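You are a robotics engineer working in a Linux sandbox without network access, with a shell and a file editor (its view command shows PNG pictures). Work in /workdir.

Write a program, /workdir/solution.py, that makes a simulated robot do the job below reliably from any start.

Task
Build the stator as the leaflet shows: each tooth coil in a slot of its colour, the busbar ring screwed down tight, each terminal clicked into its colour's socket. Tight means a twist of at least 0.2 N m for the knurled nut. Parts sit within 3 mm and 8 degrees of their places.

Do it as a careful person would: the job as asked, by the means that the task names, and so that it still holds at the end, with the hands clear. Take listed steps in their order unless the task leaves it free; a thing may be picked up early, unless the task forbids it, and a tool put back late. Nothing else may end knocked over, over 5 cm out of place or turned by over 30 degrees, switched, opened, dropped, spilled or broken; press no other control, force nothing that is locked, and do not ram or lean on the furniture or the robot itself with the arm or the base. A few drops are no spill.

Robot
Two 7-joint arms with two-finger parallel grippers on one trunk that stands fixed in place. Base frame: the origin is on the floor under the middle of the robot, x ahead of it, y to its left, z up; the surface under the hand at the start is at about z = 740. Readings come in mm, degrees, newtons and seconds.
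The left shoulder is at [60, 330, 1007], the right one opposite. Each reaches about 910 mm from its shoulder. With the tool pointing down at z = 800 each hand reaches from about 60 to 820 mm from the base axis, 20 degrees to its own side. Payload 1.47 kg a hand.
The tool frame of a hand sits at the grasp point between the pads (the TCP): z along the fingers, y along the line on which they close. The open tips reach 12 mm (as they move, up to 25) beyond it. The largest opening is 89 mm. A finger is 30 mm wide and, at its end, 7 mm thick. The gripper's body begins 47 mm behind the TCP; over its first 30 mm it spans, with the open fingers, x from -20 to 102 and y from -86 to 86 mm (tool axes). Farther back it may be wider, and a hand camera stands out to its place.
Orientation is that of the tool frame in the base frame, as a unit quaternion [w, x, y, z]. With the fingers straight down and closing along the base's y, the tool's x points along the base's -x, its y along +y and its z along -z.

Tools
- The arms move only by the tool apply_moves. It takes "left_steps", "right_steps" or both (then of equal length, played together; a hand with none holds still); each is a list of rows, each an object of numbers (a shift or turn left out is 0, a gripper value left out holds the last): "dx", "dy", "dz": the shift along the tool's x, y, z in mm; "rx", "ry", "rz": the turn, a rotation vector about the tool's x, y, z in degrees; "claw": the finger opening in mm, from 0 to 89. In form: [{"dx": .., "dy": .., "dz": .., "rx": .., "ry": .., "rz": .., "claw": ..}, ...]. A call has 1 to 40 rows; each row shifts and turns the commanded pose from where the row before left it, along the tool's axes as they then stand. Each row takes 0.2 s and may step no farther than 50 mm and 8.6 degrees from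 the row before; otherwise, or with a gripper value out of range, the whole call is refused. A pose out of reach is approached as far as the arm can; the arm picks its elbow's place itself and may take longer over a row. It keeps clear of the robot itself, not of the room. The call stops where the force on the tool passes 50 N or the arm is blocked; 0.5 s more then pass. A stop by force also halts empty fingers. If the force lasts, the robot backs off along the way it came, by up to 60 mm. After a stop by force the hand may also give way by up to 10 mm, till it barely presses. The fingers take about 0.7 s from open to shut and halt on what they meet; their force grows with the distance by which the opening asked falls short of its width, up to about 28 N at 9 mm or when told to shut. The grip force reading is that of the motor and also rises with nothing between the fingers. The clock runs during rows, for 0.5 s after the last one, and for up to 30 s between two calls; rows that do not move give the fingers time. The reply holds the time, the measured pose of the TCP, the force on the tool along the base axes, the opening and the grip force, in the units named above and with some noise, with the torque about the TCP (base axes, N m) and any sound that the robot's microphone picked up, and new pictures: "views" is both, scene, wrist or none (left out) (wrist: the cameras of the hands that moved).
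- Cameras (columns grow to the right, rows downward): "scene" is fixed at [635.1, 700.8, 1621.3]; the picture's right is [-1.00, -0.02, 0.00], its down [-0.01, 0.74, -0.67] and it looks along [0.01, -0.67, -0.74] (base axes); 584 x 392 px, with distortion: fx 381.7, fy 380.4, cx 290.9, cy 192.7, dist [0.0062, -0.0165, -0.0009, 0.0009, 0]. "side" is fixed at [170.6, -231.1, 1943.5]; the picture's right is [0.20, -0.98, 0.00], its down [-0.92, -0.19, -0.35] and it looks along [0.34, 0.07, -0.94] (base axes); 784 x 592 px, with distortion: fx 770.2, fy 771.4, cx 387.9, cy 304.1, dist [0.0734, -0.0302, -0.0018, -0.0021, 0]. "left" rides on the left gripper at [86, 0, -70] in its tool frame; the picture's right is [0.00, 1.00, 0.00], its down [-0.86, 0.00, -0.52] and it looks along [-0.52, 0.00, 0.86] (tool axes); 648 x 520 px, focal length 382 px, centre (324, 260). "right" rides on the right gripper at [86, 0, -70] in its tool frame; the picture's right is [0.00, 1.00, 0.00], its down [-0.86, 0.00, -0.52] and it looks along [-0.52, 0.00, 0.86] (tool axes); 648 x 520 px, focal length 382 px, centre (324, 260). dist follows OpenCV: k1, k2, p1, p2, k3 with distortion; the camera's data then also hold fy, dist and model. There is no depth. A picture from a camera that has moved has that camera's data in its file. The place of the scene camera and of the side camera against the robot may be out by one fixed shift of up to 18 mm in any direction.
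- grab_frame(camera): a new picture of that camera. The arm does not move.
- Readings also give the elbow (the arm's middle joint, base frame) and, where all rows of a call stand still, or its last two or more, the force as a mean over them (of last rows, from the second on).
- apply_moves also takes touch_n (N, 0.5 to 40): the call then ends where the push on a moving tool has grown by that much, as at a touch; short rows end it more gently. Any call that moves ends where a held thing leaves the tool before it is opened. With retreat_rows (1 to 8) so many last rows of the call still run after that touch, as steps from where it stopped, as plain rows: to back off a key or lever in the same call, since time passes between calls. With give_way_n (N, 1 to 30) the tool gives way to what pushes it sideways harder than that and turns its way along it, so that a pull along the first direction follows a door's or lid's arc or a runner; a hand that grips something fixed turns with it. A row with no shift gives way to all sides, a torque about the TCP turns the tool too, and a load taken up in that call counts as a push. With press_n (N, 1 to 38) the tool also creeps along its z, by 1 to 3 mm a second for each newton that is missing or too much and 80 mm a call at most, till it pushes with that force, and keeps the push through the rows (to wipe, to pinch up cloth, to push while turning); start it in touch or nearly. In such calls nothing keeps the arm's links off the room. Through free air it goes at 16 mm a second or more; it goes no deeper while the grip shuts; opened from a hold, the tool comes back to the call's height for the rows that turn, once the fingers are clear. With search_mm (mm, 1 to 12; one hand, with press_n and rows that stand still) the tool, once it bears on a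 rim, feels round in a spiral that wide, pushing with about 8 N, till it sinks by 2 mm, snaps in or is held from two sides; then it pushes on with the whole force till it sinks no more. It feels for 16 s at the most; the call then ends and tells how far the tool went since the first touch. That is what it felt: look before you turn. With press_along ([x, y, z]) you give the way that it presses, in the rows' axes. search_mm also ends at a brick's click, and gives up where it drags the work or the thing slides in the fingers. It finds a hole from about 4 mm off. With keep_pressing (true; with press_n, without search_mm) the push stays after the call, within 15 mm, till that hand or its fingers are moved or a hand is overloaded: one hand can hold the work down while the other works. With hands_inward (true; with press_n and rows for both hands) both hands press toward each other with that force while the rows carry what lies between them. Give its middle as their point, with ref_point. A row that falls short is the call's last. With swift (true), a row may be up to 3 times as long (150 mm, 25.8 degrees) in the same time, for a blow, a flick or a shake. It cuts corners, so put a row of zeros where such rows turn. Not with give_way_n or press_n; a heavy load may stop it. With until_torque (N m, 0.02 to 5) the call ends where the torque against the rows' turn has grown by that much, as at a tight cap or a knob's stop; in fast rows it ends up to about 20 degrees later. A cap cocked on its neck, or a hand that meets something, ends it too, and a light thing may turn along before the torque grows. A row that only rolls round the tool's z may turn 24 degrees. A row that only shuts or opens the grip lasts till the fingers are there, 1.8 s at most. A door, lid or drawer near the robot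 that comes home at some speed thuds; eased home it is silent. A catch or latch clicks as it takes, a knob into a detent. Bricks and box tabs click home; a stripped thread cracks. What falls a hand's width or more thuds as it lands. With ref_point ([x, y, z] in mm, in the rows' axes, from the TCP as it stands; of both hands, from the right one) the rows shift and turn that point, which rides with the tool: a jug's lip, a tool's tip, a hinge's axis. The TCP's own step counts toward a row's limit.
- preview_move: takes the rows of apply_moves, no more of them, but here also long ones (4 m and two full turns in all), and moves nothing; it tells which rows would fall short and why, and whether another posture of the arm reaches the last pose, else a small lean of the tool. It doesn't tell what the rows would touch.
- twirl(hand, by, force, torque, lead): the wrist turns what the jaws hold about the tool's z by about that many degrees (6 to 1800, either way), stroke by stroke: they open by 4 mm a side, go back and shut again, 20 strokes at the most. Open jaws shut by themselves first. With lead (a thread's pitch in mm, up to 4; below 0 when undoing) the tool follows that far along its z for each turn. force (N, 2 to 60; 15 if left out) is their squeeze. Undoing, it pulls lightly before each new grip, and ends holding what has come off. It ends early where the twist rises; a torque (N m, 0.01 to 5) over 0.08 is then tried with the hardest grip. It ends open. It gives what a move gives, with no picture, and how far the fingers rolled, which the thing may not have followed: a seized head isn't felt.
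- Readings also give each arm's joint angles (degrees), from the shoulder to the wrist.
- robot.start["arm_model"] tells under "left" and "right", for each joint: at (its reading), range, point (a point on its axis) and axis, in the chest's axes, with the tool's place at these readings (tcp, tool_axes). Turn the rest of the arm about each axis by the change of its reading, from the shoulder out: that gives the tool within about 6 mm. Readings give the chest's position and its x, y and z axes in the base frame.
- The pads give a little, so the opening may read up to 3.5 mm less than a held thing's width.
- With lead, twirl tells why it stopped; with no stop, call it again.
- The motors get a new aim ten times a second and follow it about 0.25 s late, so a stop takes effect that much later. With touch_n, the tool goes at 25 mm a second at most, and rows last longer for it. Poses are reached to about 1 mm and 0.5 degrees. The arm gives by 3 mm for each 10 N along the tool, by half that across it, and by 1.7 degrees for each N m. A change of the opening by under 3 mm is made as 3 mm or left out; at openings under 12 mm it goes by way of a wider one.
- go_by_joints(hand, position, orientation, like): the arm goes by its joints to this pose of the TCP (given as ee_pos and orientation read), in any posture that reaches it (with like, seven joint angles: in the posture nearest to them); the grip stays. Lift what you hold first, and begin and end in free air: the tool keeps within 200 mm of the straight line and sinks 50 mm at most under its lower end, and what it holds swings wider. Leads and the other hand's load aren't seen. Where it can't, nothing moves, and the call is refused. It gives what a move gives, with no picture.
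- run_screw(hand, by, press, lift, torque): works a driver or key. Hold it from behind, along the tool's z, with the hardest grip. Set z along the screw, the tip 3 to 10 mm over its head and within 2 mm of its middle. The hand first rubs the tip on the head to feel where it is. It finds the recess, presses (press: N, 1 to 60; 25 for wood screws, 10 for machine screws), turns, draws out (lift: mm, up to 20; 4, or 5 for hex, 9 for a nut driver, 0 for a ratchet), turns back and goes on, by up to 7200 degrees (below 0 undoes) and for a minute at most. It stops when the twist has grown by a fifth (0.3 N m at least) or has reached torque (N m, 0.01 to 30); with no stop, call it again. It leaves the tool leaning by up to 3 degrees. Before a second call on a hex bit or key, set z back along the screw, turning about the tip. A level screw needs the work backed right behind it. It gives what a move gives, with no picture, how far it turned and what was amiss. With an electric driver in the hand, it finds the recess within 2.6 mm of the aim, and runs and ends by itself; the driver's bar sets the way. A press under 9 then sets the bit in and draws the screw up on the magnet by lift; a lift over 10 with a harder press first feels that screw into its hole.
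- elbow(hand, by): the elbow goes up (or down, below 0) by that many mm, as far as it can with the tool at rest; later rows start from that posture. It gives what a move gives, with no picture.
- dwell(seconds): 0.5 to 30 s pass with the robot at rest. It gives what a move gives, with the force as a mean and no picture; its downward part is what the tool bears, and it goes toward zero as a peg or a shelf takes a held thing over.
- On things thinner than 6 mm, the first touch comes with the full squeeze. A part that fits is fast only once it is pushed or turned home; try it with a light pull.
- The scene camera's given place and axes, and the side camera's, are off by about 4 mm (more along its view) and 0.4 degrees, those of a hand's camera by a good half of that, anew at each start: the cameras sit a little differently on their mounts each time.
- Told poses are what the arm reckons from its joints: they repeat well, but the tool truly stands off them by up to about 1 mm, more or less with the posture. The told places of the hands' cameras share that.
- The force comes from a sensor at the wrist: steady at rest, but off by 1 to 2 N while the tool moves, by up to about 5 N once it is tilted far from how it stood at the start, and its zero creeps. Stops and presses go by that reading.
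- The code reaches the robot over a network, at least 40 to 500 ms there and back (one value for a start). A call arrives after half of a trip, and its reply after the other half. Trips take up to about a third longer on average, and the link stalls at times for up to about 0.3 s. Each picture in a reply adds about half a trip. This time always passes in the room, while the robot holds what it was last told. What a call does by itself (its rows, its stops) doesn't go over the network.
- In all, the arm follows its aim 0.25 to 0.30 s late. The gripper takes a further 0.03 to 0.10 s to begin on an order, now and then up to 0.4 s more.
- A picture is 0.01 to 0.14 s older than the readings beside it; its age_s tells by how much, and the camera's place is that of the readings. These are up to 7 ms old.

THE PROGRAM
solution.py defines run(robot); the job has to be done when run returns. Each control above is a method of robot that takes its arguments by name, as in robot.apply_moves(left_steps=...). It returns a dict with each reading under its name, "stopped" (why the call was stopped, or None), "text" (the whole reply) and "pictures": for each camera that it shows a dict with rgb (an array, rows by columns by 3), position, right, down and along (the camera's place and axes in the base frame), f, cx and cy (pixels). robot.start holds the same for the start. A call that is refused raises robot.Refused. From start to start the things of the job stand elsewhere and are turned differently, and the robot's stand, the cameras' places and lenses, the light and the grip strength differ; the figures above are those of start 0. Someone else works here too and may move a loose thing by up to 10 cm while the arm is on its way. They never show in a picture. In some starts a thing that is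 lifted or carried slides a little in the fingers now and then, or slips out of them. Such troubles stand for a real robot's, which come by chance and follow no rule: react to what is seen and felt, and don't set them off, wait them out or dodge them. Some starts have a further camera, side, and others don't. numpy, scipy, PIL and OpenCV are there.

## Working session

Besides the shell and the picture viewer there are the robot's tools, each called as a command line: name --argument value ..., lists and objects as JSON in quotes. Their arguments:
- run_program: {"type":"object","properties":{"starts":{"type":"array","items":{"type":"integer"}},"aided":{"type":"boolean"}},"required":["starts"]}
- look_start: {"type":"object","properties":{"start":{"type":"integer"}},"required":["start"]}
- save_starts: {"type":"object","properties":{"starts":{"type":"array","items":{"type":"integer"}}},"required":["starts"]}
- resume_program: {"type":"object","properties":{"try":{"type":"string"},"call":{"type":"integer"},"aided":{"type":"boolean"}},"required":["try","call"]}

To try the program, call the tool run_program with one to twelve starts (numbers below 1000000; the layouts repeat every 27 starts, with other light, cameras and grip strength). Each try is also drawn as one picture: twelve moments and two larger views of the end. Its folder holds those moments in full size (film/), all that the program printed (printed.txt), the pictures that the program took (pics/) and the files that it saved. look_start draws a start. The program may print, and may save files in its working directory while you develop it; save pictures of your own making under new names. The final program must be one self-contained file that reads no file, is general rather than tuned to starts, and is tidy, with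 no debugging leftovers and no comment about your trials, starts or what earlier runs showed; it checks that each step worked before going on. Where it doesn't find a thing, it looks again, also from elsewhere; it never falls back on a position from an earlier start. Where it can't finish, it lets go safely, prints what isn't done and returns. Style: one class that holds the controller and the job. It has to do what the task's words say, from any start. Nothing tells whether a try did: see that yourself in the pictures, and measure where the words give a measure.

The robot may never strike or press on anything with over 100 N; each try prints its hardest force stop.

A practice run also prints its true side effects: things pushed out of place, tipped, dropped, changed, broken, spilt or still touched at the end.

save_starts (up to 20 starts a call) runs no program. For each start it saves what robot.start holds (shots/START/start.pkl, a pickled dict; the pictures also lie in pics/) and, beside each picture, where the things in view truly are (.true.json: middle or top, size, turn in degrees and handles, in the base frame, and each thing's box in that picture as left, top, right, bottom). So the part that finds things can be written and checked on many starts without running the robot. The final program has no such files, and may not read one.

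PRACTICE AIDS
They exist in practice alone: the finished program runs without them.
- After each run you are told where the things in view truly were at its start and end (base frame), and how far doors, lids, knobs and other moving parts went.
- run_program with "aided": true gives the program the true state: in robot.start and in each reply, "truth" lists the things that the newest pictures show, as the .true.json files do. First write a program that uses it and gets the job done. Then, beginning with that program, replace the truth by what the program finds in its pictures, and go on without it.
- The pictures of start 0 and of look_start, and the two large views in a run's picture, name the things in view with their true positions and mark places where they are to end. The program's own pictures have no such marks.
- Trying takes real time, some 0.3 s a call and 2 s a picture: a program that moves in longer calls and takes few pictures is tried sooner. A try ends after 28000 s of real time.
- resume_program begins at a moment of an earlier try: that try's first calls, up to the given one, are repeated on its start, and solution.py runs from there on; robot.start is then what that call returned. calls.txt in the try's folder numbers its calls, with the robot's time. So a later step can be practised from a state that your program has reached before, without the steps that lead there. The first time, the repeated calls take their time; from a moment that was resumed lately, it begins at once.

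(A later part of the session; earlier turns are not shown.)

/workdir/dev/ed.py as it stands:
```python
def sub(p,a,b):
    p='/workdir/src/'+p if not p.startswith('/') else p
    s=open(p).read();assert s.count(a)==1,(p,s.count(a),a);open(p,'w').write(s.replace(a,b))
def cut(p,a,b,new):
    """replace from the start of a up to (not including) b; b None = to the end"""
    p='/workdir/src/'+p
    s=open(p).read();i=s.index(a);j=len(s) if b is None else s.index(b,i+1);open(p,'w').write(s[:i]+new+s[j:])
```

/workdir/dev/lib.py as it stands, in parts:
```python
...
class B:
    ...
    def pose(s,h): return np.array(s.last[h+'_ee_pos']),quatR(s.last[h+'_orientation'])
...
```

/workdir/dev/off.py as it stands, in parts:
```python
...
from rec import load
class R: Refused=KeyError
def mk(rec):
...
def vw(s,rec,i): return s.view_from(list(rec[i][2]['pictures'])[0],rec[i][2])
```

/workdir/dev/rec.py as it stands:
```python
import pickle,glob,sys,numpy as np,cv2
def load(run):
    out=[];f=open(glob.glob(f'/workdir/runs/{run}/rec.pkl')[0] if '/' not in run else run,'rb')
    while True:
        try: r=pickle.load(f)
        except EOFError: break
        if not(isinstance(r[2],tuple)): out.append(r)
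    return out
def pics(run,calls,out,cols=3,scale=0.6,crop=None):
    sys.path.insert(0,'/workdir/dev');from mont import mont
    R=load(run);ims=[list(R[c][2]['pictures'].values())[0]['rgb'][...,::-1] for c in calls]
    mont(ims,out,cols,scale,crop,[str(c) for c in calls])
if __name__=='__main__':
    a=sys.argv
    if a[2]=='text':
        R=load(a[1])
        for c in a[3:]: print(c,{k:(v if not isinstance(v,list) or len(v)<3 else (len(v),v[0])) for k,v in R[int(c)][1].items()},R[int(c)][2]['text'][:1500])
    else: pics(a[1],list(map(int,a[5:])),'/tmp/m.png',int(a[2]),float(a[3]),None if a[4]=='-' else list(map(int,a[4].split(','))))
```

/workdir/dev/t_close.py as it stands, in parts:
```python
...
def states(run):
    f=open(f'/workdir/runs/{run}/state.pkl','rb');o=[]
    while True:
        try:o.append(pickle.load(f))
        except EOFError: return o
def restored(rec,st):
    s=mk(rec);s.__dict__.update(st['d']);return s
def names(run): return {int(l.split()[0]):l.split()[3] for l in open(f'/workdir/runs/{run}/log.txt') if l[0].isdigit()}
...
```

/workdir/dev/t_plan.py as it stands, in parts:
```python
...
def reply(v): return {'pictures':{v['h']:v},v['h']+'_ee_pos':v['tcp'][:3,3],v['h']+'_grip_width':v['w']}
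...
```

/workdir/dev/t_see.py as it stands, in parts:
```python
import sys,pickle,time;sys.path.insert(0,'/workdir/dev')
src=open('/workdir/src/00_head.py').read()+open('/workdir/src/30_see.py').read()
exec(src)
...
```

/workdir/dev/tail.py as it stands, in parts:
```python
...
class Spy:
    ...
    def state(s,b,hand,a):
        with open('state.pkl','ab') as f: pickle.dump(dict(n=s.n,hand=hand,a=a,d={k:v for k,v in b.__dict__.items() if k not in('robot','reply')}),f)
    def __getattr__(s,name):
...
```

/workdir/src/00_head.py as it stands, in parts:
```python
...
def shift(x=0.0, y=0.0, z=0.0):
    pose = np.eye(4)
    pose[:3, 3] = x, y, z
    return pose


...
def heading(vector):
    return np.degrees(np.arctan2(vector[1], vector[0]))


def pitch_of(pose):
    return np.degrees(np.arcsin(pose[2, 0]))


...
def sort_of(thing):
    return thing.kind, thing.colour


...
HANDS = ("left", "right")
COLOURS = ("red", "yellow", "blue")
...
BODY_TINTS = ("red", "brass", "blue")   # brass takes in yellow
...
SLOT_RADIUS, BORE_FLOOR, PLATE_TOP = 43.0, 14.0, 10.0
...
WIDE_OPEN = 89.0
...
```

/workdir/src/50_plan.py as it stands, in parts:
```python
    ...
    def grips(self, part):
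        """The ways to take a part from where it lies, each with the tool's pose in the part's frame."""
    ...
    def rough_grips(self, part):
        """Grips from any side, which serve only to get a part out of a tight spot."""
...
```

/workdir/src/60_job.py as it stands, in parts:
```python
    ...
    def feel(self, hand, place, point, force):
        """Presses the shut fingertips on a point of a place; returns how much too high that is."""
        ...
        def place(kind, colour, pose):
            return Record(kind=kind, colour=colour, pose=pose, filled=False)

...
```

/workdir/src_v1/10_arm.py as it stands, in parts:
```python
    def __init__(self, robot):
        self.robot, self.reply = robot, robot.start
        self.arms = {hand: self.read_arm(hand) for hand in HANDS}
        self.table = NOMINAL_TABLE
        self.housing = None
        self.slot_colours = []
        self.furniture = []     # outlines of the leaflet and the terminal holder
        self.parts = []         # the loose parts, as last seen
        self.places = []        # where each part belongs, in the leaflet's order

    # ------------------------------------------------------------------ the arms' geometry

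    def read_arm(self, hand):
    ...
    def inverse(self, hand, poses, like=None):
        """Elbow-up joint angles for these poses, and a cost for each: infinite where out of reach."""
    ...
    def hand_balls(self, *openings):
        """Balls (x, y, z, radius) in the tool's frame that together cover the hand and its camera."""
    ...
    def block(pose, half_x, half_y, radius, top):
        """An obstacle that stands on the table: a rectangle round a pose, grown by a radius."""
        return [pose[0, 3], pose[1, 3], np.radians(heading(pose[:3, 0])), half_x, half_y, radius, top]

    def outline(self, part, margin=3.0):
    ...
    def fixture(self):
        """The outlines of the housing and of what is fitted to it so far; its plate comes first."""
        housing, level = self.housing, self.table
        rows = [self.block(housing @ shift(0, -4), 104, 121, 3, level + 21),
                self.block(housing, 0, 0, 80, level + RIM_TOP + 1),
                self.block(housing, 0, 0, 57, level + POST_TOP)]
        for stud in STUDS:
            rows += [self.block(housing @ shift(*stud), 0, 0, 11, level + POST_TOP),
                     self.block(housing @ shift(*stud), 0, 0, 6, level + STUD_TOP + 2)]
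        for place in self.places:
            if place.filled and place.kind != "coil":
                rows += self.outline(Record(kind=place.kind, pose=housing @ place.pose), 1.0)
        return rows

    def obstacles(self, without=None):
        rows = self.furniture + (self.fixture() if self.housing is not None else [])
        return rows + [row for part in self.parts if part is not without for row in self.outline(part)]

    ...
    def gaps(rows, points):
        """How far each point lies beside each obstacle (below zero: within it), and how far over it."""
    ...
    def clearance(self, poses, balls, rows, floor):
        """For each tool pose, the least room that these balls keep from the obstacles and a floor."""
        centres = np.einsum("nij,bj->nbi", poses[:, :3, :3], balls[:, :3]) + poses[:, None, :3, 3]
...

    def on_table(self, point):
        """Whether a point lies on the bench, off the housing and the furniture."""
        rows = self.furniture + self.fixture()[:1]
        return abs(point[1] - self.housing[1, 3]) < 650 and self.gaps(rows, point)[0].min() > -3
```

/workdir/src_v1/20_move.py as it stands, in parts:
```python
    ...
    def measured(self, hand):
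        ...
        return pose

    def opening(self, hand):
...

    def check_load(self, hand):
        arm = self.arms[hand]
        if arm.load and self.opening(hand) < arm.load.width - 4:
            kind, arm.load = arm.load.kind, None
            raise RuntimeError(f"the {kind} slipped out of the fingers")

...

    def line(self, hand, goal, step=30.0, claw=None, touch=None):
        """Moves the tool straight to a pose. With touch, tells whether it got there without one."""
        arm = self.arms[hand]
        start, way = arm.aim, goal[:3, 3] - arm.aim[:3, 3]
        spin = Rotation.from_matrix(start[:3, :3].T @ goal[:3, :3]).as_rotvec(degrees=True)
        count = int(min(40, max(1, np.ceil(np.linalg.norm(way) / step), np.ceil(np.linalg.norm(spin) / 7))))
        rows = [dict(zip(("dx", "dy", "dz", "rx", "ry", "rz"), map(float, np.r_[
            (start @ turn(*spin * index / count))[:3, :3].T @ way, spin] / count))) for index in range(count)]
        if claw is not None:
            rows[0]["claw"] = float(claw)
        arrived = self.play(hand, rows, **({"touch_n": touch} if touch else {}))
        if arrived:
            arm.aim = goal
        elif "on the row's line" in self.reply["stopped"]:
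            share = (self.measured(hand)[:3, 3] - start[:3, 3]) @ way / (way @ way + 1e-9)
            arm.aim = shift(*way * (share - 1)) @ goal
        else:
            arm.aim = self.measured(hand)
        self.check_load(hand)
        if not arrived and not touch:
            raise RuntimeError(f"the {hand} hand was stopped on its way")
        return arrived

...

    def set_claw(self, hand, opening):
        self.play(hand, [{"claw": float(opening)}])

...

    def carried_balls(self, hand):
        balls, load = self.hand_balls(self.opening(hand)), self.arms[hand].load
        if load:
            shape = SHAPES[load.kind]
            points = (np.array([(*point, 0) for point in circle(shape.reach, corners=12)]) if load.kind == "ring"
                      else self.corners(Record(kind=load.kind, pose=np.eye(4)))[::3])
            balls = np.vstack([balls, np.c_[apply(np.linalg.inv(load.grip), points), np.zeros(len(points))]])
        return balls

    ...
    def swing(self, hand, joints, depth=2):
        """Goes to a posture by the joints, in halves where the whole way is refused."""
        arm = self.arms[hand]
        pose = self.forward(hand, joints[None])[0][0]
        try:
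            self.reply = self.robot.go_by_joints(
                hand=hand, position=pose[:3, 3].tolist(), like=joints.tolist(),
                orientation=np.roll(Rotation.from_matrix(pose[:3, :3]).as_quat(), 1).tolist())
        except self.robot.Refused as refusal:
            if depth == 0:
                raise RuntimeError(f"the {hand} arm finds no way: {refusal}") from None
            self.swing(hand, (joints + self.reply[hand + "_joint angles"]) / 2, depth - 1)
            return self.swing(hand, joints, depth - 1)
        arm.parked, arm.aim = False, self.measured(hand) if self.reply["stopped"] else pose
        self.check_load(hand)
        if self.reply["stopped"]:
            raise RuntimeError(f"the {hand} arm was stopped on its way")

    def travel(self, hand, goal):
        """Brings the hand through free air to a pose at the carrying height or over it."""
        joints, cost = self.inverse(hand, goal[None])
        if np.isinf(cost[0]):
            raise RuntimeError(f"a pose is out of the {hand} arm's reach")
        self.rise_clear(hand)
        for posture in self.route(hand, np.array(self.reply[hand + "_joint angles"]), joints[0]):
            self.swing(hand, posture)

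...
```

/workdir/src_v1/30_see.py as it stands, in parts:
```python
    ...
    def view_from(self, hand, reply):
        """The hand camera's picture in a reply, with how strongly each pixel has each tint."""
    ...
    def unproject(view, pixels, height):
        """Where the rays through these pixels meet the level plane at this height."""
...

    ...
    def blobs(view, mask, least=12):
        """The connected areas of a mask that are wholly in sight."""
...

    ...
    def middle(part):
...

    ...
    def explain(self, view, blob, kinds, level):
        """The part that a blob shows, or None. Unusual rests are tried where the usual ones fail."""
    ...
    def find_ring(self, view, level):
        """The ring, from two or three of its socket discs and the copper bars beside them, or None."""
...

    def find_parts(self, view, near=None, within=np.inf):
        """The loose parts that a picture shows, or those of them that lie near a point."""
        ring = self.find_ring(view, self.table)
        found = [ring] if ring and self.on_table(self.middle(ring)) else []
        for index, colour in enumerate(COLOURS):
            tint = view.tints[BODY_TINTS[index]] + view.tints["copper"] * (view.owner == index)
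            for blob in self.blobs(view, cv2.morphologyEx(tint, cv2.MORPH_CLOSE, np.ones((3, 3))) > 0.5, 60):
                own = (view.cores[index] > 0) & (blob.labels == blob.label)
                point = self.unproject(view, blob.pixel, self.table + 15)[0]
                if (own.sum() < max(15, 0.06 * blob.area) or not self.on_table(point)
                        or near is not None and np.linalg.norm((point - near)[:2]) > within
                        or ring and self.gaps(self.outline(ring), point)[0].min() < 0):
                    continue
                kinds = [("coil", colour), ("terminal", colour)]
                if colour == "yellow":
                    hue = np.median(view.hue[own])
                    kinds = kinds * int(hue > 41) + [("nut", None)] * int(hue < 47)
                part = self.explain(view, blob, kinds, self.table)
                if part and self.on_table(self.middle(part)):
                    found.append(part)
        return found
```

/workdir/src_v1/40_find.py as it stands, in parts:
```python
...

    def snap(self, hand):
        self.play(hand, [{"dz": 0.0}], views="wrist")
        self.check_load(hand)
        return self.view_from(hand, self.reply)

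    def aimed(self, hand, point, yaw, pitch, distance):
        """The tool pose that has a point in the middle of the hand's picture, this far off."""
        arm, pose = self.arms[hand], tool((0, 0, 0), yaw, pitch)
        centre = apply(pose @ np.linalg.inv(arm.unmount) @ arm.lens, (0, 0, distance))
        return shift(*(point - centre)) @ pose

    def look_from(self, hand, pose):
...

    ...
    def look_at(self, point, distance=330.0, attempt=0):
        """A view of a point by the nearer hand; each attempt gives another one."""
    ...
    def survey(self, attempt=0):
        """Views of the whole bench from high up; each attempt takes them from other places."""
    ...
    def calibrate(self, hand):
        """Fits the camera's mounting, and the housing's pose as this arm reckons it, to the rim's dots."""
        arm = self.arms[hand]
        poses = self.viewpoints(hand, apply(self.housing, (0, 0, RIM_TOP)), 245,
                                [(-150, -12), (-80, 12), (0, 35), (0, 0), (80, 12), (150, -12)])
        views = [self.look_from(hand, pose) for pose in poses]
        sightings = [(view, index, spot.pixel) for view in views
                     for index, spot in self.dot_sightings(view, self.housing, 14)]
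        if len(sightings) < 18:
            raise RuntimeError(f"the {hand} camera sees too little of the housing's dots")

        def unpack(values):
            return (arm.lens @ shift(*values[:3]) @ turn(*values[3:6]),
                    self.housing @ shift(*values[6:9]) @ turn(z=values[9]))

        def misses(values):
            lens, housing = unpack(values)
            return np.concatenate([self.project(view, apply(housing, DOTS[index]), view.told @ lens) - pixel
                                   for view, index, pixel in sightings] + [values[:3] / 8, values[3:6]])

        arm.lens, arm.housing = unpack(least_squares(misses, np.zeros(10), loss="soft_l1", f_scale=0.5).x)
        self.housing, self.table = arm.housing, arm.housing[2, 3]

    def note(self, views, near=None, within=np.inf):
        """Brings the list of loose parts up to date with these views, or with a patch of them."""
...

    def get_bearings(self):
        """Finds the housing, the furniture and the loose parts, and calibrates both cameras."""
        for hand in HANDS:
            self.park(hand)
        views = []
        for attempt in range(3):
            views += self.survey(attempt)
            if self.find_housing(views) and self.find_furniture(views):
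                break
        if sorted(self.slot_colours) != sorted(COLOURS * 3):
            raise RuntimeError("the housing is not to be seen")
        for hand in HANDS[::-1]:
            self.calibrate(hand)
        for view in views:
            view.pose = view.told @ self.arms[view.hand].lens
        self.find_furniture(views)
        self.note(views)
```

```bash
cd /workdir; python3 - <<'E'
import sys;sys.path.insert(0,'dev')
from ed import *
sub('10_arm.py','''        self.robot, self.reply = robot, robot.start
''','''        self.robot, self.reply = robot, robot.start
        self.troubles = (RuntimeError, robot.Refused)
''')
sub('10_arm.py','''in the leaflet's order
''','''in the leaflet's order
        self.failures = []      # the tool poses of grips that came to nothing
        self.sounds = ""        # what the microphone has picked up lately
''')
# ---- arm
sub('10_arm.py','''self.block(housing @ shift(0, -4), 104, 121, 3, level + 21),
''','''self.block(housing @ shift(0, -4), 104, 121, 2, level + PLATE_TOP),
                self.block(housing, 102, 10, 3, level + 22),
''')
cut('10_arm.py','    def on_table(',None,'''    def plate_gap(self, point):
        return self.gaps(self.fixture()[:1], point)[0][0]

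    def is_open_ground(self, point):
        """Whether a point lies on the bench or the plate, off the housing and the furniture."""
        rows = self.furniture + self.fixture()[2:3]
        return (abs(point[1] - self.housing[1, 3]) < 700 and 200 < point[0] < 1000
                and self.gaps(rows, point)[0].min() > -3)

''')
# ---- move
cut('20_move.py','    def check_load(','    def line(','''    def take_reply(self, hand, reply):
        """Keeps a reply, and tells whether the call ran to its end."""
        self.reply, self.arms[hand].parked = reply, False
        self.sounds += str(reply.get("heard") or "")
        return not reply["stopped"]

    def check_load(self, hand):
        arm = self.arms[hand]
        if arm.load and (self.opening(hand) < 3 or "left the tool" in (self.reply["stopped"] or "")):
            kind, arm.load = arm.load.kind, None
            raise RuntimeError(f"the {kind} slipped out of the fingers")

    def play(self, hand, rows, **options):
        return self.take_reply(hand, self.robot.apply_moves(**{hand + "_steps": rows}, **options))

''')
cut('20_move.py','    def set_claw(','    def carried_balls','''    def hold_still(self, hand, row, **options):
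        if not self.play(hand, [row], **options):
            self.arms[hand].aim = self.measured(hand)
        self.check_load(hand)

    def set_claw(self, hand, opening):
        self.hold_still(hand, {"claw": float(min(opening, WIDE_OPEN))})

''')
cut('20_move.py','        try:\n            self.reply = self.robot.go_by','    def travel','''        try:
            arrived = self.take_reply(hand, self.robot.go_by_joints(
                hand=hand, position=pose[:3, 3].tolist(), like=joints.tolist(),
                orientation=np.roll(Rotation.from_matrix(pose[:3, :3]).as_quat(), 1).tolist()))
        except self.robot.Refused:
            if depth == 0:
                raise
            self.swing(hand, (joints + self.reply[hand + "_joint angles"]) / 2, depth - 1)
            return self.swing(hand, joints, depth - 1)
        arm.aim = pose if arrived else self.measured(hand)
        self.check_load(hand)
        if not arrived:
            raise RuntimeError(f"the {hand} arm was stopped on its way")

    def reaches(self, hand, *poses):
        return np.isfinite(self.inverse(hand, np.array(poses))[1]).all()

''')
# ---- see
cut('30_see.py','    def find_parts(',None,'''    def shows_fixture(self, view, pixel):
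        """Whether the ray through a pixel meets the housing's top, a fitted part or the leaflet."""
        ray = np.vstack([self.unproject(view, pixel, self.table + height) for height in range(60, 200, 6)])
        beside, above = self.gaps(self.furniture + self.fixture(), ray)
        return ((beside < 0) & (above < 0)).any()

    def find_parts(self, view, near=None, within=np.inf):
        """The loose parts that a picture shows, or those of them that lie near a point."""
        ring = self.find_ring(view, self.table)
        found = [ring] if ring and self.is_open_ground(self.middle(ring)) else []
        for index, colour in enumerate(COLOURS):
            tint = view.tints[BODY_TINTS[index]] + view.tints["copper"] * (view.owner == index)
            for blob in self.blobs(view, cv2.morphologyEx(tint, cv2.MORPH_CLOSE, np.ones((3, 3))) > 0.5, 60):
                own = (view.cores[index] > 0) & (blob.labels == blob.label)
                low, high = (self.unproject(view, blob.pixel, self.table + height)[0] for height in (12, 45))
                if (own.sum() < max(15, 0.06 * blob.area) or self.shows_fixture(view, blob.pixel)
                        or not (self.is_open_ground(low) or self.is_open_ground(high))
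                        or near is not None and np.linalg.norm((low - near)[:2]) > within
                        or ring and self.gaps(self.outline(ring), low)[0].min() < 0):
                    continue
                kinds = [("coil", colour), ("terminal", colour)]
                if colour == "yellow":
                    hue = np.median(view.hue[own])
                    kinds = kinds * int(hue > 41) + [("nut", None)] * int(hue < 47)
                readings = []
                for on_plate in {self.plate_gap(point) < 0 for point in (low, high)}:
                    part = self.explain(view, blob, kinds, self.table + PLATE_TOP * on_plate)
                    if part and self.is_open_ground(self.middle(part)):
                        gap = self.plate_gap(self.middle(part))
                        readings += [part] * int(abs(gap) < 8 or (gap < 0) == on_plate)
                found += sorted(readings, key=lambda part: -part.score)[:1]
        return found

''')
# ---- find
cut('40_find.py','    def snap(','    def aimed','''    def snap(self, hand):
        self.hold_still(hand, {"dz": 0.0}, views="wrist")
        return self.view_from(hand, self.reply)

''')
sub('40_find.py','''                                [(-150, -12), (-80, 12), (0, 35), (0, 0), (80, 12), (150, -12)])
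        views = [self.look_from(hand, pose) for pose in poses]''','''                                [(-150, -12), (-80, 12), (0, 35), (0, 0), (80, 12), (150, -12),
                                 (50, 35), (-50, 35), (0, 55)])
        views = [self.look_from(hand, pose) for pose in poses[:6]]''')
sub('40_find.py','''    def get_bearings(self):''','''    def missing(self):
        """The sorts of part that are still needed, and of which too few have been seen."""
        needed = Counter(sort_of(place) for place in self.places if not place.filled)
        return needed - Counter(map(sort_of, self.parts))

    def search(self, spot, attempt):
        """Looks for missing parts: round a spot from several sides, then over the whole bench."""
        for side in range(3):
            if self.missing():
                self.note([self.look_at(spot, attempt=3 * attempt + side)])
        if self.missing():
            self.note(self.survey(attempt))

    def get_bearings(self):''')
E
dev/mk.sh; python3 dev/t_plan2.py 1 2 3 4 7 8 12 13 19 21 22 25
```

```text
1458 solution.py
1 [7, 7] cR0/2.2 cR12/2.5 *cR24/3.8 cR0/1.2 cR0/1.1 cR0/1.4 cL12/2.2 cL0/1.0 cR0/1.1 cL0/2.0 *rR0/2.2 rR0/1.4 nR0/0.4 nR0/0.4 *tL-24/4.2 tR55/1.5 tL55/2.2 tL55/1.8 4.1
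2 [6, 7] cR0/1.3 cL0/1.5 *cL-12/3.3 cR0/1.2 cR0/1.2 cL0/1.4 cL0/2.2 cL0/1.0 cL0/1.0 cR0/1.0 rR0/1.7 nL0/0.7 nL12/1.3 *tL-12/4.1 tR55/1.6 *tL0/2.4 tR55/1.7 tL55/1.8 4.4
3 [7, 6] cL0/1.1 cL0/1.3 cL0/1.4 cL0/1.1 cL12/2.2 *cL24/3.3 cR0/1.0 cL0/1.4 cL0/1.9 cL-24/3.3 rR12/2.9 nL0/0.3 nL0/0.7 *tL0/3.7 tL55/1.9 *tL0/2.6 tR55/1.9 *tL12/4.1 tL55/1.7 4.0
4 [7, 6] cL0/1.4 cR0/1.4 *cR0/1.8 cL0/1.4 cR0/1.0 cL0/1.4 cL0/1.6 cL12/2.0 cR24/2.9 cL24/3.2 rR12/2.5 nL0/0.3 nL0/0.4 *tL12/3.7 tL55/1.9 *tL-12/3.5 tR55/2.0 *tR46/6.2 tR55/2.1 5.7
7 [6, 7] cL0/1.2 cR0/1.3 cR0/1.4 cL0/1.3 cR0/1.4 cL0/1.9 cR0/1.2 cL0/1.5 *cL46/5.3 cR0/1.0 *rR0/2.2 rR0/1.4 nL0/0.4 nL12/1.8 tR55/1.6 *tR24/4.5 tL55/2.0 *tR0/2.6 tR55/2.0 5.1
8 [7, 7] cL0/1.2 cR0/1.3 cL12/2.2 cR0/0.9 cL0/1.5 cL12/1.7 cR0/1.4 cL12/1.9 *cL46/6.3 cL0/1.3 rR0/1.4 nL0/0.3 nL0/0.7 *tL36/7.5 tL55/2.0 tL55/2.0 *tL12/3.4 tL55/1.7 2.4
12 [7, 7] cL0/1.1 cL0/1.1 cR0/1.6 cL0/1.0 cR0/1.3 cL0/1.9 cL0/1.1 cR0/1.3 cL0/1.5 rR0/2.4 nR0/0.4 nL-12/2.8 *tL0/2.8 tL55/1.9 *tL12/3.7 tL55/1.9 tL55/1.8 2.0
13 [7, 7] cR0/1.4 cL0/1.9 cR24/3.3 cR0/1.2 cR12/2.0 cL-12/2.7 cL0/1.3 cR0/1.3 cL0/1.3 *rR0/2.6 rR0/1.8 nL0/0.4 *nL24/4.3 nR12/1.1 *tL0/2.1 tR55/1.5 *tL46/6.4 tR55/1.8 tL55/2.0 3.5
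19 [6, 7] cR0/1.0 cR0/1.3 cL-12/2.4 cR0/1.2 cR0/1.3 cR12/2.1 cR0/1.1 cL0/1.3 cL0/1.3 *rR36/6.4 rR0/1.2 nR0/0.4 nL12/1.8 tL55/2.1 *tL-36/6.0 tR55/1.9 tL55/1.8 3.0
21 [7, 6] cL0/1.1 cR0/1.6 cL24/3.0 cL0/1.1 cL0/1.3 cL24/3.1 cL0/1.1 cR0/1.2 cL0/1.6 *rR12/3.6 rL12/2.1 nL0/0.4 nL0/0.5 *tL0/3.2 tL55/1.9 *tL0/2.8 tL55/1.9 *tL0/5.5 *tL0/2.4 tL55/1.7 5.3
22 [7, 7] cR0/1.0 cL0/1.3 cL0/1.4 cR0/1.0 cL0/1.0 cL0/1.4 cR0/0.9 cL0/1.3 cL0/1.3 *rR24/5.6 rR0/2.1 nL0/0.4 nL12/1.1 tL55/1.9 *tL0/2.5 tR55/1.9 tL55/2.0 2.7
25 [5, 7] cR0/1.1 cL12/1.9 cL24/4.5 cR0/0.9 cL0/1.7 *cL36/4.7 cR0/1.2 cR0/1.3 cL12/2.1 cL12/2.3 *rR0/2.2 rR0/1.4 nR0/0.4 *nL0/0.9 nR0/0.4 tL55/2.2 *tR36/6.5 tR55/1.8 *tL0/2.5 tL55/1.7 6.2
```

run_program --starts '[28,33,39,40]' --aided true

```text
start 28: the program ran to its end; ended at 690 s after 374 calls; force stops 0; side effects: none; picture: runs/016_start28/film.png
truly, at the start (base frame, mm): red tooth coil middle [723.0, -69.0, 771.0], turned -118.0 degrees; yellow tooth coil middle [431.0, -272.0, 771.0], turned 28.0 degrees; blue tooth coil middle [736.0, 372.0, 771.0], turned -153.0 degrees; red tooth coil middle [730.0, -155.0, 771.0], turned 24.0 degrees; yellow tooth coil middle [562.0, 337.0, 771.0], turned -7.0 degrees; blue tooth coil middle [615.0, 271.0, 771.0], turned -83.0 degrees; red tooth coil middle [747.0, 18.0, 771.0], turned -159.0 degrees; yellow tooth coil middle [567.0, 79.0, 771.0], turned -97.0 degrees; blue tooth coil middle [666.0, -278.0, 771.0], turned -65.0 degrees; busbar ring middle [721.0, -458.0, 746.0], turned -88.0 degrees; knurled nut middle [451.0, 90.0, 747.0], turned -138.0 degrees; knurled nut middle [481.0, 180.0, 747.0], turned -14.0 degrees; red terminal middle [591.0, 439.0, 747.0], turned -38.0 degrees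; yellow terminal middle [634.0, 90.0, 747.0], turned -119.0 degrees; blue terminal middle [802.0, 197.0, 747.0], turned -137.0 degrees; terminal holder middle [715.0, 160.0, 747.0], turned -90.0 degrees
truly, at the end (base frame, mm): red tooth coil middle [557.0, -140.0, 785.0], turned -120.0 degrees; yellow tooth coil middle [431.0, -272.0, 771.0], turned 28.0 degrees; blue tooth coil middle [736.0, 372.0, 771.0], turned -153.0 degrees; red tooth coil middle [557.0, -59.0, 785.0], turned 120.0 degrees; yellow tooth coil middle [562.0, 337.0, 771.0], turned -7.0 degrees; blue tooth coil middle [615.0, 271.0, 771.0], turned -83.0 degrees; red tooth coil middle [783.0, -48.0, 753.0], turned 165.0 degrees; yellow tooth coil middle [567.0, 79.0, 771.0], turned -97.0 degrees; blue tooth coil middle [666.0, -278.0, 771.0], turned -65.0 degrees; busbar ring middle [721.0, -458.0, 746.0], turned -88.0 degrees; knurled nut middle [451.0, 90.0, 747.0], turned -138.0 degrees; knurled nut middle [481.0, 180.0, 747.0], turned -14.0 degrees; red terminal middle [591.0, 439.0, 747.0], turned -38.0 degrees; yellow terminal middle [634.0, 90.0, 747.0], turned -119.0 degrees; blue terminal middle [802.0, 197.0, 747.0], turned -137.0 degrees
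Not done: red coil, yellow coil, yellow coil, yellow coil, blue coil, blue coil, blue coil, ring, nut, nut, blue terminal, yellow terminal, red terminal.
calls 374 t 690 cpu 47 troubles 1

start 33: the program ran to its end; ended at 1245 s after 394 calls; force stops 0; side effects: none; picture: runs/016_start33/film.png
truly, at the start (base frame, mm): red tooth coil middle [615.0, 221.0, 771.0], turned 114.0 degrees; yellow tooth coil middle [722.0, -211.0, 771.0], turned -99.0 degrees; blue tooth coil middle [393.0, 31.0, 771.0], turned 41.0 degrees; red tooth coil middle [488.0, -292.0, 771.0], turned -154.0 degrees; yellow tooth coil middle [773.0, -108.0, 771.0], turned 77.0 degrees; blue tooth coil middle [832.0, 206.0, 771.0], turned -108.0 degrees; red tooth coil middle [607.0, 347.0, 771.0], turned 165.0 degrees; yellow tooth coil middle [515.0, 129.0, 771.0], turned -126.0 degrees; blue tooth coil middle [487.0, -388.0, 771.0], turned -148.0 degrees; busbar ring middle [722.0, -461.0, 746.0], turned -55.0 degrees; knurled nut middle [401.0, 86.0, 747.0], turned -39.0 degrees; knurled nut middle [719.0, 385.0, 747.0], turned 101.0 degrees; red terminal middle [597.0, 116.0, 747.0], turned -67.0 degrees; yellow terminal middle [716.0, 33.0, 747.0], turned -153.0 degrees; blue terminal middle [664.0, 359.0, 747.0], turned 59.0 degrees
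truly, at the end (base frame, mm): red tooth coil middle [557.0, -60.0, 785.0], turned 119.0 degrees; yellow tooth coil middle [588.0, -146.0, 785.0], turned -80.0 degrees; blue tooth coil middle [588.0, -55.0, 785.0], turned 82.0 degrees; red tooth coil middle [557.0, -140.0, 785.0], turned -122.0 degrees; yellow tooth coil middle [616.0, -71.0, 785.0], turned 41.0 degrees; blue tooth coil middle [537.0, -116.0, 785.0], turned -162.0 degrees; red tooth coil middle [626.0, -100.0, 785.0], turned 0.0 degrees; yellow tooth coil middle [537.0, -84.0, 785.0], turned 161.0 degrees; blue tooth coil middle [616.0, -129.0, 785.0], turned -42.0 degrees; busbar ring middle [593.0, -105.0, 822.0], turned -90.0 degrees; knurled nut middle [580.0, -200.0, 835.0], turned -103.0 degrees; knurled nut middle [580.0, -10.0, 835.0], turned 47.0 degrees; red terminal middle [652.0, -68.0, 835.0], turned 89.0 degrees; yellow terminal middle [652.0, -100.0, 835.0], turned 72.0 degrees; blue terminal middle [652.0, -132.0, 835.0], turned -166.0 degrees
The stator is built.
calls 394 t 1245 cpu 11 troubles 0

start 39: the program ran to its end; ended at 1059 s after 390 calls; force stops 0; side effects: none; picture: runs/016_start39/film.png
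truly, at the start (base frame, mm): red tooth coil middle [554.0, 211.0, 771.0], turned 90.0 degrees; yellow tooth coil middle [483.0, -173.0, 771.0], turned -177.0 degrees; blue tooth coil middle [561.0, 281.0, 771.0], turned 138.0 degrees; red tooth coil middle [490.0, -264.0, 771.0], turned -55.0 degrees; yellow tooth coil middle [683.0, 504.0, 771.0], turned -68.0 degrees; blue tooth coil middle [714.0, 200.0, 771.0], turned -44.0 degrees; red tooth coil middle [602.0, 383.0, 771.0], turned -146.0 degrees; yellow tooth coil middle [513.0, 502.0, 771.0], turned -42.0 degrees; blue tooth coil middle [490.0, -116.0, 771.0], turned 135.0 degrees; busbar ring middle [691.0, -127.0, 746.0], turned 85.0 degrees; knurled nut middle [377.0, 157.0, 747.0], turned -103.0 degrees; knurled nut middle [786.0, 162.0, 747.0], turned 143.0 degrees; red terminal middle [634.0, 205.0, 747.0], turned -117.0 degrees; yellow terminal middle [749.0, 103.0, 747.0], turned -142.0 degrees; blue terminal middle [691.0, 426.0, 747.0], turned -144.0 degrees; terminal holder middle [715.0, 310.0, 747.0], turned -90.0 degrees
truly, at the end (base frame, mm): red tooth coil middle [557.0, 90.0, 785.0], turned 120.0 degrees; yellow tooth coil middle [537.0, 66.0, 785.0], turned 161.0 degrees; blue tooth coil middle [588.0, 96.0, 785.0], turned 80.0 degrees; red tooth coil middle [627.0, 51.0, 785.0], turned 0.0 degrees; yellow tooth coil middle [588.0, 5.0, 785.0], turned -80.0 degrees; blue tooth coil middle [615.0, 21.0, 785.0], turned -40.0 degrees; red tooth coil middle [557.0, 10.0, 785.0], turned -120.0 degrees; yellow tooth coil middle [616.0, 80.0, 785.0], turned 40.0 degrees; blue tooth coil middle [536.0, 35.0, 785.0], turned -159.0 degrees; busbar ring middle [593.0, 46.0, 822.0], turned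 -90.0 degrees; knurled nut middle [580.0, -50.0, 835.0], turned -159.0 degrees; knurled nut middle [580.0, 140.0, 835.0], turned -107.0 degrees; red terminal middle [652.0, 83.0, 835.0], turned 91.0 degrees; yellow terminal middle [652.0, 51.0, 835.0], turned 98.0 degrees; blue terminal middle [652.0, 19.0, 835.0], turned -104.0 degrees
The stator is built.
calls 390 t 1059 cpu 12 troubles 0

start 40: the program ran to its end; ended at 1126 s after 468 calls; force stops 0; side effects: none; picture: runs/016_start40/film.png
truly, at the start (base frame, mm): red tooth coil middle [460.0, -59.0, 771.0], turned -121.0 degrees; yellow tooth coil middle [683.0, -194.0, 771.0], turned 144.0 degrees; blue tooth coil middle [666.0, 321.0, 771.0], turned 1.0 degrees; red tooth coil middle [816.0, -88.0, 771.0], turned -73.0 degrees; yellow tooth coil middle [423.0, 300.0, 771.0], turned 152.0 degrees; blue tooth coil middle [498.0, 242.0, 771.0], turned -161.0 degrees; red tooth coil middle [604.0, 354.0, 771.0], turned -63.0 degrees; yellow tooth coil middle [669.0, 247.0, 771.0], turned 21.0 degrees; blue tooth coil middle [654.0, -257.0, 771.0], turned -152.0 degrees; busbar ring middle [772.0, -428.0, 746.0], turned -47.0 degrees; knurled nut middle [731.0, 323.0, 747.0], turned 34.0 degrees; knurled nut middle [854.0, 245.0, 747.0], turned 175.0 degrees; red terminal middle [476.0, 399.0, 747.0], turned -55.0 degrees; yellow terminal middle [876.0, 313.0, 747.0], turned 122.0 degrees; blue terminal middle [643.0, 439.0, 747.0], turned -2.0 degrees
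truly, at the end (base frame, mm): red tooth coil middle [607.0, -10.0, 785.0], turned 119.0 degrees; yellow tooth coil middle [587.0, -34.0, 785.0], turned 160.0 degrees; blue tooth coil middle [638.0, -4.0, 785.0], turned 78.0 degrees; red tooth coil middle [676.0, -50.0, 785.0], turned 0.0 degrees; yellow tooth coil middle [665.0, -20.0, 785.0], turned 39.0 degrees; blue tooth coil middle [587.0, -66.0, 785.0], turned -160.0 degrees; red tooth coil middle [607.0, -90.0, 785.0], turned -119.0 degrees; yellow tooth coil middle [638.0, -95.0, 785.0], turned -81.0 degrees; blue tooth coil middle [666.0, -79.0, 785.0], turned -41.0 degrees; busbar ring middle [644.0, -55.0, 822.0], turned -90.0 degrees; knurled nut middle [630.0, 40.0, 835.0], turned -21.0 degrees; knurled nut middle [630.0, -150.0, 835.0], turned 38.0 degrees; red terminal middle [703.0, -18.0, 835.0], turned 122.0 degrees; yellow terminal middle [703.0, -50.0, 835.0], turned -152.0 degrees; blue terminal middle [703.0, -82.0, 835.0], turned -104.0 degrees
The stator is built.
calls 467 t 1126 cpu 16 troubles 3
```

```bash
cd /workdir; cat > dev/sum.py <<'E'
import sys,glob,re
for pat in sys.argv[1:]:
  for d in sorted(glob.glob(f'/workdir/runs/{pat}*')):
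    L=open(d+'/log.txt').read().split('\n');o=[];last='';feel={};dr=[];tries={}
    for l in L:
        if l[:1].isdigit():
            last=l
            if 'heard' in l and 'snap' not in l: o.append(f"{l.split()[0]}:{l.split('heard: ')[1][:6]}")
            m=re.search(r'insert_(\w+)>sink>rise',l)
            if m: tries[m[1]]=tries.get(m[1],0)+1
        elif l.startswith('PRINT Trouble'):
            w=last.split();o.append(f"{w[0]}:{l[15:].replace('the ','')[:34]}"+(f"@{w[3].split('>')[0]}" if 'slipped' in l else ''))
        elif l.startswith('DBG FEEL'): feel.setdefault(l.split()[2][0],[]).append(float(l.split()[3]))
        elif l.startswith('DBG DROOP'): dr.append(l.split()[2]+('/'+l.split()[-1][:-1] if 'tilt' in l else ''))
        elif l.startswith(('REFUSED','Traceback')): o.append(l[:60])
    print(d.split('/')[-1],'OK' if 'PRINT The stator is built.' in L else 'FAIL','; '.join(o),'| feel',{k:(min(v),max(v)) for k,v in feel.items()},'droop',' '.join(dr),'retries',tries)
E
python3 dev/sum.py 016; grep -n "DBG PLAN\|Trouble" runs/016_start28/log.txt | cut -c1-170 | head -12
```

```text
016_start28 FAIL 98:thud; 98:coil slipped out of fingers@set_down | feel {'c': (0.2, 0.4)} droop  retries {'coil': 1}
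016_start33 OK  | feel {'c': (-0.0, 0.4), 'r': (0.6, 0.6), 'n': (-0.0, 0.3)} droop -5/1 5/0 -10/1 retries {'nut': 3}
016_start39 OK  | feel {'c': (-0.1, 0.1), 'r': (0.8, 0.8), 'n': (0.2, 0.3)} droop 0/0 -5/0 -10/0 retries {'coil': 4}
016_start40 OK 363:terminal does not lie as it was la; 391:fingers did not get a proper hold ; 431:thud; 431:terminal slipped out of fingers@carry_over; REFUSED go_by_joints withdraw>park>travel>swing it found no  | feel {'c': (-0.6, 0.4), 'r': (0.8, 0.8), 'n': (-0.1, 0.3)} droop -5/0 -10/0 -15/0 retries {'coil': 3, 'terminal': 4}
51:DBG PLAN ('coil', 'red') (('coil', 'red'), [726.0, -155.0, 771.0], 'right', 0, np.float64(2.1), 'fit') missing {} n 16 cpu 0.2
70:DBG PLAN ('coil', 'red') (('coil', 'red'), [724.0, -66.0, 771.0], 'right', 12, np.float64(2.6), 'fit') missing {} n 15 cpu 0.1
92:DBG PLAN ('coil', 'red') (('coil', 'red'), [749.0, 19.0, 771.0], 'right', 24, np.float64(3.8), ('to', [570.0, -300.0])) missing {} n 14 cpu 0.8
104:PRINT Trouble: the coil slipped out of the fingers
109:DBG PLAN ('coil', 'red') None missing {} n 14 cpu 0.3
129:DBG PLAN ('coil', 'red') None missing {} n 13 cpu 0.3
148:DBG PLAN ('coil', 'red') None missing {} n 13 cpu 0.3
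167:DBG PLAN ('coil', 'red') None missing {} n 13 cpu 0.3
186:DBG PLAN ('coil', 'red') None missing {} n 13 cpu 0.3
205:DBG PLAN ('coil', 'red') None missing {} n 13 cpu 0.3
224:DBG PLAN ('coil', 'red') None missing {} n 13 cpu 0.3
243:DBG PLAN ('coil', 'red') None missing {} n 13 cpu 0.3
```

```bash
cd /workdir; sed -n 93,110p runs/016_start28/log.txt | cut -c1-150; cat > /tmp/a.py <<'E'
exec(open('/workdir/dev/t_close.py').read().split("if __name__")[0])
run='016_start28';rec=load(run);S=states(run);s=restored(rec,S[-1])
print(np.round(s.furniture[:3],1)); print([(t['name'],t['centre'],t['yaw'],t['tilt'],t['size']) for t in rec[-1][2]['truth'] if 'leaf' in t['name']])
i=[i for i,n in names(run).items() if i>98 and n.endswith('snap')][0];print(i)
v=vw(s,rec,i)
P=[p for p in s.find_parts(v) if sort_of(p)==('coil','red')]
for p in P: print(s.middle(p).round(1),p.pose[:3,:3].round(2),p.score)
p=P[0];s.parts=[q for q in s.parts if sort_of(q)!=('coil','red')]+[p]
G=s.grips(p)+s.rough_grips(p);rows=s.obstacles(without=p)
for hand in HANDS:
    poses=np.array([p.pose@g.pose for g in G]);hi=poses.copy();hi[:,2,3]+=126
    ok=np.isfinite(s.inverse(hand,poses)[1]);ok2=np.isfinite(s.inverse(hand,hi)[1])
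    cl=np.array([s.clearance(q[None],s.hand_balls(g.width,g.opening),rows,s.table)[0] for q,g in zip(poses,G)])
    cf=np.array([s.clearance(q[None],s.hand_balls(g.width,g.opening),s.furniture,s.table)[0] for q,g in zip(poses,G)])
    print(hand,len(G),ok.sum(),(ok&ok2).sum(),(cl>0).sum())
    for k in sorted(np.flatnonzero(ok&ok2),key=lambda k:-cl[k])[:5]: print('  ',round(heading(poses[k][:3,0])),round(pitch_of(poses[k])),round(G[k].width),cl[k].round(1),cf[k].round(1))
    for k in np.flatnonzero(cl>0)[:8]: print('  clear',round(heading(poses[k][:3,0])),round(pitch_of(poses[k])),round(G[k].width),ok[k],ok2[k])
cv2.imwrite('/tmp/m.png',rec[i][2]['pictures'][v.hand]['rgb'][...,::-1])
E
python3 /tmp/a.py
```

```text
88 t=162 R pick>approach>travel>rise_clear>rise>line n=2 p=[565.2, -139.6, 892.6] F=[-0.3, 0.1, -0.2] w=0.0  
89 t=165 R pick>approach>travel>swing n=0 p=[739.4, 15.8, 946.3] F=[0.1, 0.2, 0.3] w=0.0  
90 t=166 R pick>approach>line n=3 p=[739.1, 16.1, 869.9] F=[0.0, 0.1, 0.1] w=88.7  
91 t=168 R pick>look_again>look_again>snap n=1 p=[739.3, 16.4, 869.6] F=[0.1, 0.2, 0.4] w=88.7  
92 t=170 R pick>line n=1 p=[740.2, 16.5, 868.7] F=[-0.2, 0.3, 0.3] w=39.1  
93 t=171 R pick>line n=1 p=[739.7, 16.7, 841.5] F=[0.1, 0.1, -0.4] w=39.1  
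94 t=173 R pick>lower>line n=6 p=[739.8, 16.4, 819.3] F=[0.2, 0.1, 0.1] w=39.1  
95 t=174 R pick>set_claw n=1 p=[739.8, 16.4, 819.4] F=[0.2, -0.1, 0.3] w=26.4  
96 t=176 R pick>rise>line n=1 p=[739.9, 16.3, 830.9] F=[0.0, 0.2, -1.8] w=26.4  
97 t=177 R pick>rise_clear>rise>line n=4 p=[740.4, 16.5, 944.2] F=[-0.2, 0.0, -1.8] w=26.4  
98 t=179 R set_down>travel>swing n=0 p=[730.1, -97.0, 954.5] F=[1.0, -2.8, 1.3] w=0.0 STOP  the held thing left the tool; the heard: thud
PRINT Trouble: the coil slipped out of the fingers
99 t=181 R search>look_at>look_from>travel>swing n=0 p=[695.3, -69.5, 958.2] F=[-0.2, 0.2, 0.2] w=0.0  
100 t=183 R search>look_at>look_from>travel>swing n=0 p=[658.0, -54.6, 948.5] F=[-0.1, 0.0, 0.2] w=0.0  
101 t=184 R search>look_at>look_from>set_claw n=1 p=[658.1, -54.6, 948.1] F=[-0.2, -0.1, 0.1] w=88.3  
102 t=186 R search>look_at>look_from>snap n=1 p=[658.1, -54.6, 948.1] F=[-0.1, 0.1, 0.2] w=88.3  
DBG PLAN ('coil', 'red') None missing {} n 14 cpu 0.3
103 t=189 R survey>look_from>work_with>park>travel>swing n=0 p=[598.6, -380.3, 1060.7] F=[-0.4, 0.0, 0.1] w=88.3  Traceback (most recent call last):
  File "/tmp/a.py", line 2, in <module>
    run='016_start28';rec=load(run);S=states(run);s=restored(rec,S[-1])
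                                      ~~~~~~^^^^^
  File "<string>", line 5, in states
AttributeError: Can't get attribute 'Refused' on <module '__main__' from '/tmp/a.py'>
```

View /tmp/m.png

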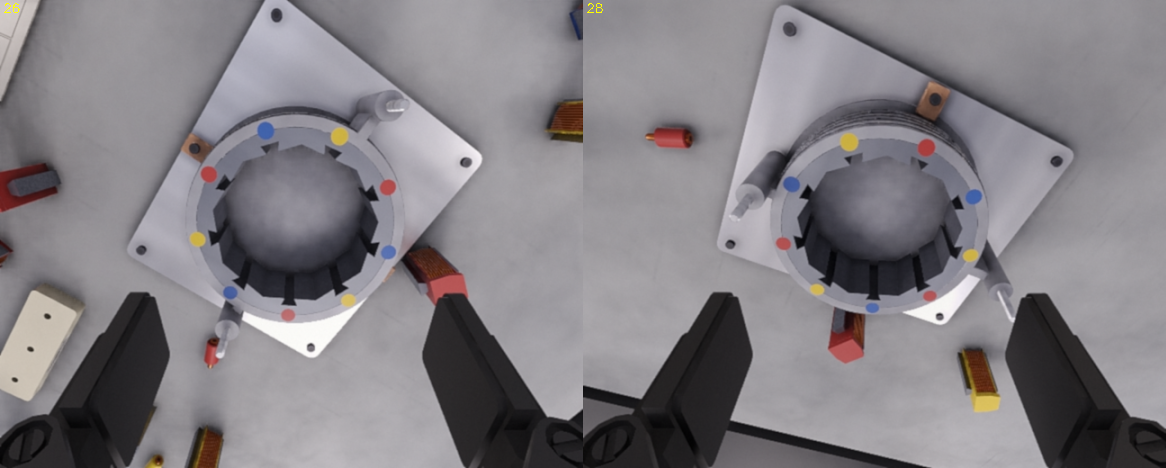

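```bash
cd /workdir; sed -i 's/^class R: Refused=KeyError/Refused=KeyError\nclass R: Refused=KeyError/' dev/off.py; sed -i "s/if k not in('robot','reply')/if k not in('robot','reply','troubles')/" dev/tail.py; rm /tmp/m.png; python3 /tmp/a.py
```

```text
[[713.7 160.8   1.6  65.1  21.7   6.  757. ]
 [916.4 -95.8   0.  100.  216.4   4.  780. ]
 [926.4 -95.8   0.   90.  216.4   4.  816. ]]
[]
102
[785.8 -46.7 753. ] [[-0.97 -0.   -0.26]
 [ 0.26 -0.   -0.97]
 [ 0.   -1.    0.  ]] 0.7535097217559814
left 156 0 0 0
right 156 23 23 0
   -105 -46 30 -3.8 -3.8
   75 46 30 -3.8 -3.8
   -120 -46 45 -7.8 -7.8
   60 46 45 -7.8 -7.8
   -135 -46 57 -8.5 -8.5
```

View /tmp/m.png

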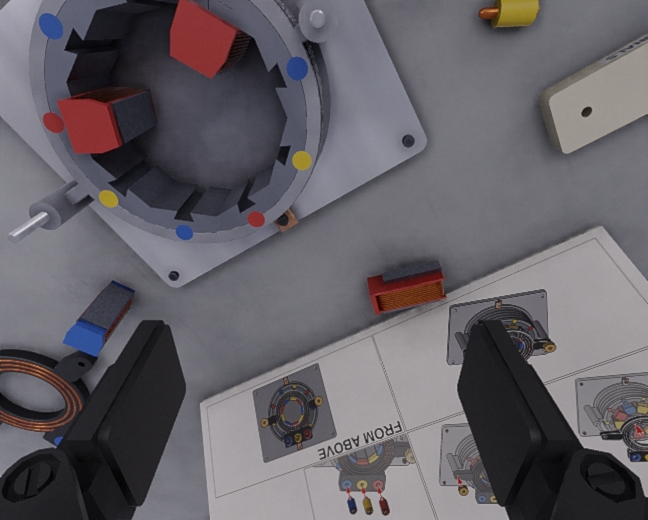

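```bash
cd /workdir; grep -h "sink>\(lower\|rise\)" runs/016_start{33,39,40}/log.txt | awk '{print $1,$3,$4,$6,$7,$8,$9,$10,$11,$13}' | sed 's/>sink//;s/>line//' | awk '/rise/{print prev; f=1; next} {if(f&&$NF!="STOP"||f&&/nut|term/)print "   ->",$0; f=0; prev=$0}' | cut -c1-120 | head -40; sed -n '/^384 /,/^396 /p' runs/016_start40/log.txt | cut -c1-170; grep -B2 -A3 REFUSED runs/016_start40/log.txt | cut -c1-250
```

```text
245 L insert_nut>lower p=[580.9, -10.2, 868.4] F=[-0.7, 0.9, -0.7] STOP
   -> 248 L insert_nut>lower p=[582.1, -10.0, 869.9] F=[-1.1, 1.2, -0.3] STOP
248 L insert_nut>lower p=[582.1, -10.0, 869.9] F=[-1.1, 1.2, -0.3] STOP
   -> 251 L insert_nut>lower p=[581.2, -9.7, 869.0] F=[-1.6, 0.2, 0.1] STOP
251 L insert_nut>lower p=[581.2, -9.7, 869.0] F=[-1.6, 0.2, 0.1] STOP
   -> 254 L insert_nut>lower p=[579.7, -9.2, 862.6] F=[0.9, -1.2, 0.4] 
187 R insert_coil>lower p=[540.0, 34.9, 872.5] F=[0.4, -0.3, -2.3] STOP
190 R insert_coil>lower p=[541.9, 35.3, 875.5] F=[0.3, 0.0, -2.1] STOP
193 R insert_coil>lower p=[541.0, 37.0, 876.4] F=[0.4, -0.2, -2.2] STOP
196 R insert_coil>lower p=[539.1, 37.1, 876.9] F=[0.1, 0.2, -2.0] STOP
152 L insert_coil>lower p=[634.6, -92.3, 878.5] F=[0.1, 0.1, -1.2] STOP
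155 L insert_coil>lower p=[635.5, -92.5, 878.4] F=[0.2, 0.1, -1.0] STOP
158 L insert_coil>lower p=[635.0, -91.0, 878.6] F=[0.4, -0.2, 0.2] STOP
450 R insert_terminal>lower p=[688.5, -4.2, 865.4] F=[0.6, 1.1, -1.5] STOP
   -> 453 R insert_terminal>lower p=[688.7, -3.9, 864.9] F=[0.4, 0.5, -1.6] STOP
453 R insert_terminal>lower p=[688.7, -3.9, 864.9] F=[0.4, 0.5, -1.6] STOP
   -> 456 R insert_terminal>lower p=[689.0, -2.7, 865.9] F=[-0.3, 0.0, 0.4] STOP
456 R insert_terminal>lower p=[689.0, -2.7, 865.9] F=[-0.3, 0.0, 0.4] STOP
   -> 459 R insert_terminal>lower p=[687.5, -2.7, 865.6] F=[0.5, 0.8, -1.4] STOP
459 R insert_terminal>lower p=[687.5, -2.7, 865.6] F=[0.5, 0.8, -1.4] STOP
   -> 462 R insert_terminal>lower p=[687.2, -2.9, 862.3] F=[3.5, 2.1, -0.4] 
384 t=992 R pick>approach>travel>swing n=0 p=[637.0, 200.2, 893.2] F=[1.1, 1.0, -1.0] w=88.8  
385 t=993 R pick>approach>line n=2 p=[637.1, 200.2, 834.2] F=[1.0, 0.8, -0.7] w=88.8  
386 t=994 R pick>look_again>look_again>snap n=1 p=[637.2, 199.6, 833.6] F=[0.9, 0.6, -0.8] w=88.8  
387 t=996 R pick>line n=1 p=[639.0, 198.9, 832.7] F=[1.3, 0.7, -0.6] w=27.5  
388 t=997 R pick>line n=2 p=[638.6, 198.7, 792.2] F=[1.1, 1.1, -0.5] w=27.5  
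389 t=999 R pick>lower>line n=7 p=[638.7, 199.4, 766.8] F=[0.6, 0.8, -0.7] w=27.5  
390 t=1000 R pick>set_claw n=1 p=[638.7, 199.3, 766.7] F=[1.3, 0.5, -1.0] w=0.0  
391 t=1001 R pick>let_go>set_claw n=1 p=[638.7, 199.4, 766.8] F=[0.8, 0.9, -0.5] w=28.0  
PRINT Trouble: the fingers did not get a proper hold of the terminal
392 t=1003 R put_back>rise_clear>rise>line n=5 p=[639.3, 198.3, 890.9] F=[1.4, 0.4, -1.1] w=28.0  
393 t=1006 R search>look_at>look_from>work_with>park>travel>swing n=0 p=[380.1, -560.3, 1087.2] F=[0.5, 0.3, -0.6] w=28.0  
394 t=1009 L search>look_at>look_from>travel>swing n=0 p=[663.8, 239.6, 962.6] F=[-0.4, -0.1, 0.0] w=46.5  
395 t=1012 L search>look_at>look_from>set_claw n=1 p=[663.2, 238.6, 962.3] F=[-0.4, -0.1, 0.0] w=88.8  
396 t=1012 L search>look_at>look_from>snap n=1 p=[663.3, 238.7, 962.4] F=[-0.4, -0.1, -0.1] w=88.8  
464 t=1121 R insert_terminal>let_go>set_claw n=1 p=[685.6, -2.9, 857.4] F=[0.6, 0.6, -0.3] w=22.8  
465 t=1122 R insert_terminal>rise>line n=2 p=[686.0, -3.3, 891.9] F=[0.6, 0.5, -1.7] w=22.8  
REFUSED go_by_joints withdraw>park>travel>swing it found no way there; nothing moved
466 t=1124 R withdraw>park>travel>swing>swing n=0 p=[625.1, -391.8, 1024.3] F=[0.1, 0.4, -0.3] w=22.8  
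467 t=1126 R withdraw>park>travel>swing>swing n=0 p=[380.2, -560.8, 1087.2] F=[0.6, 0.6, -0.6] w=22.8  
PRINT The stator is built.
```

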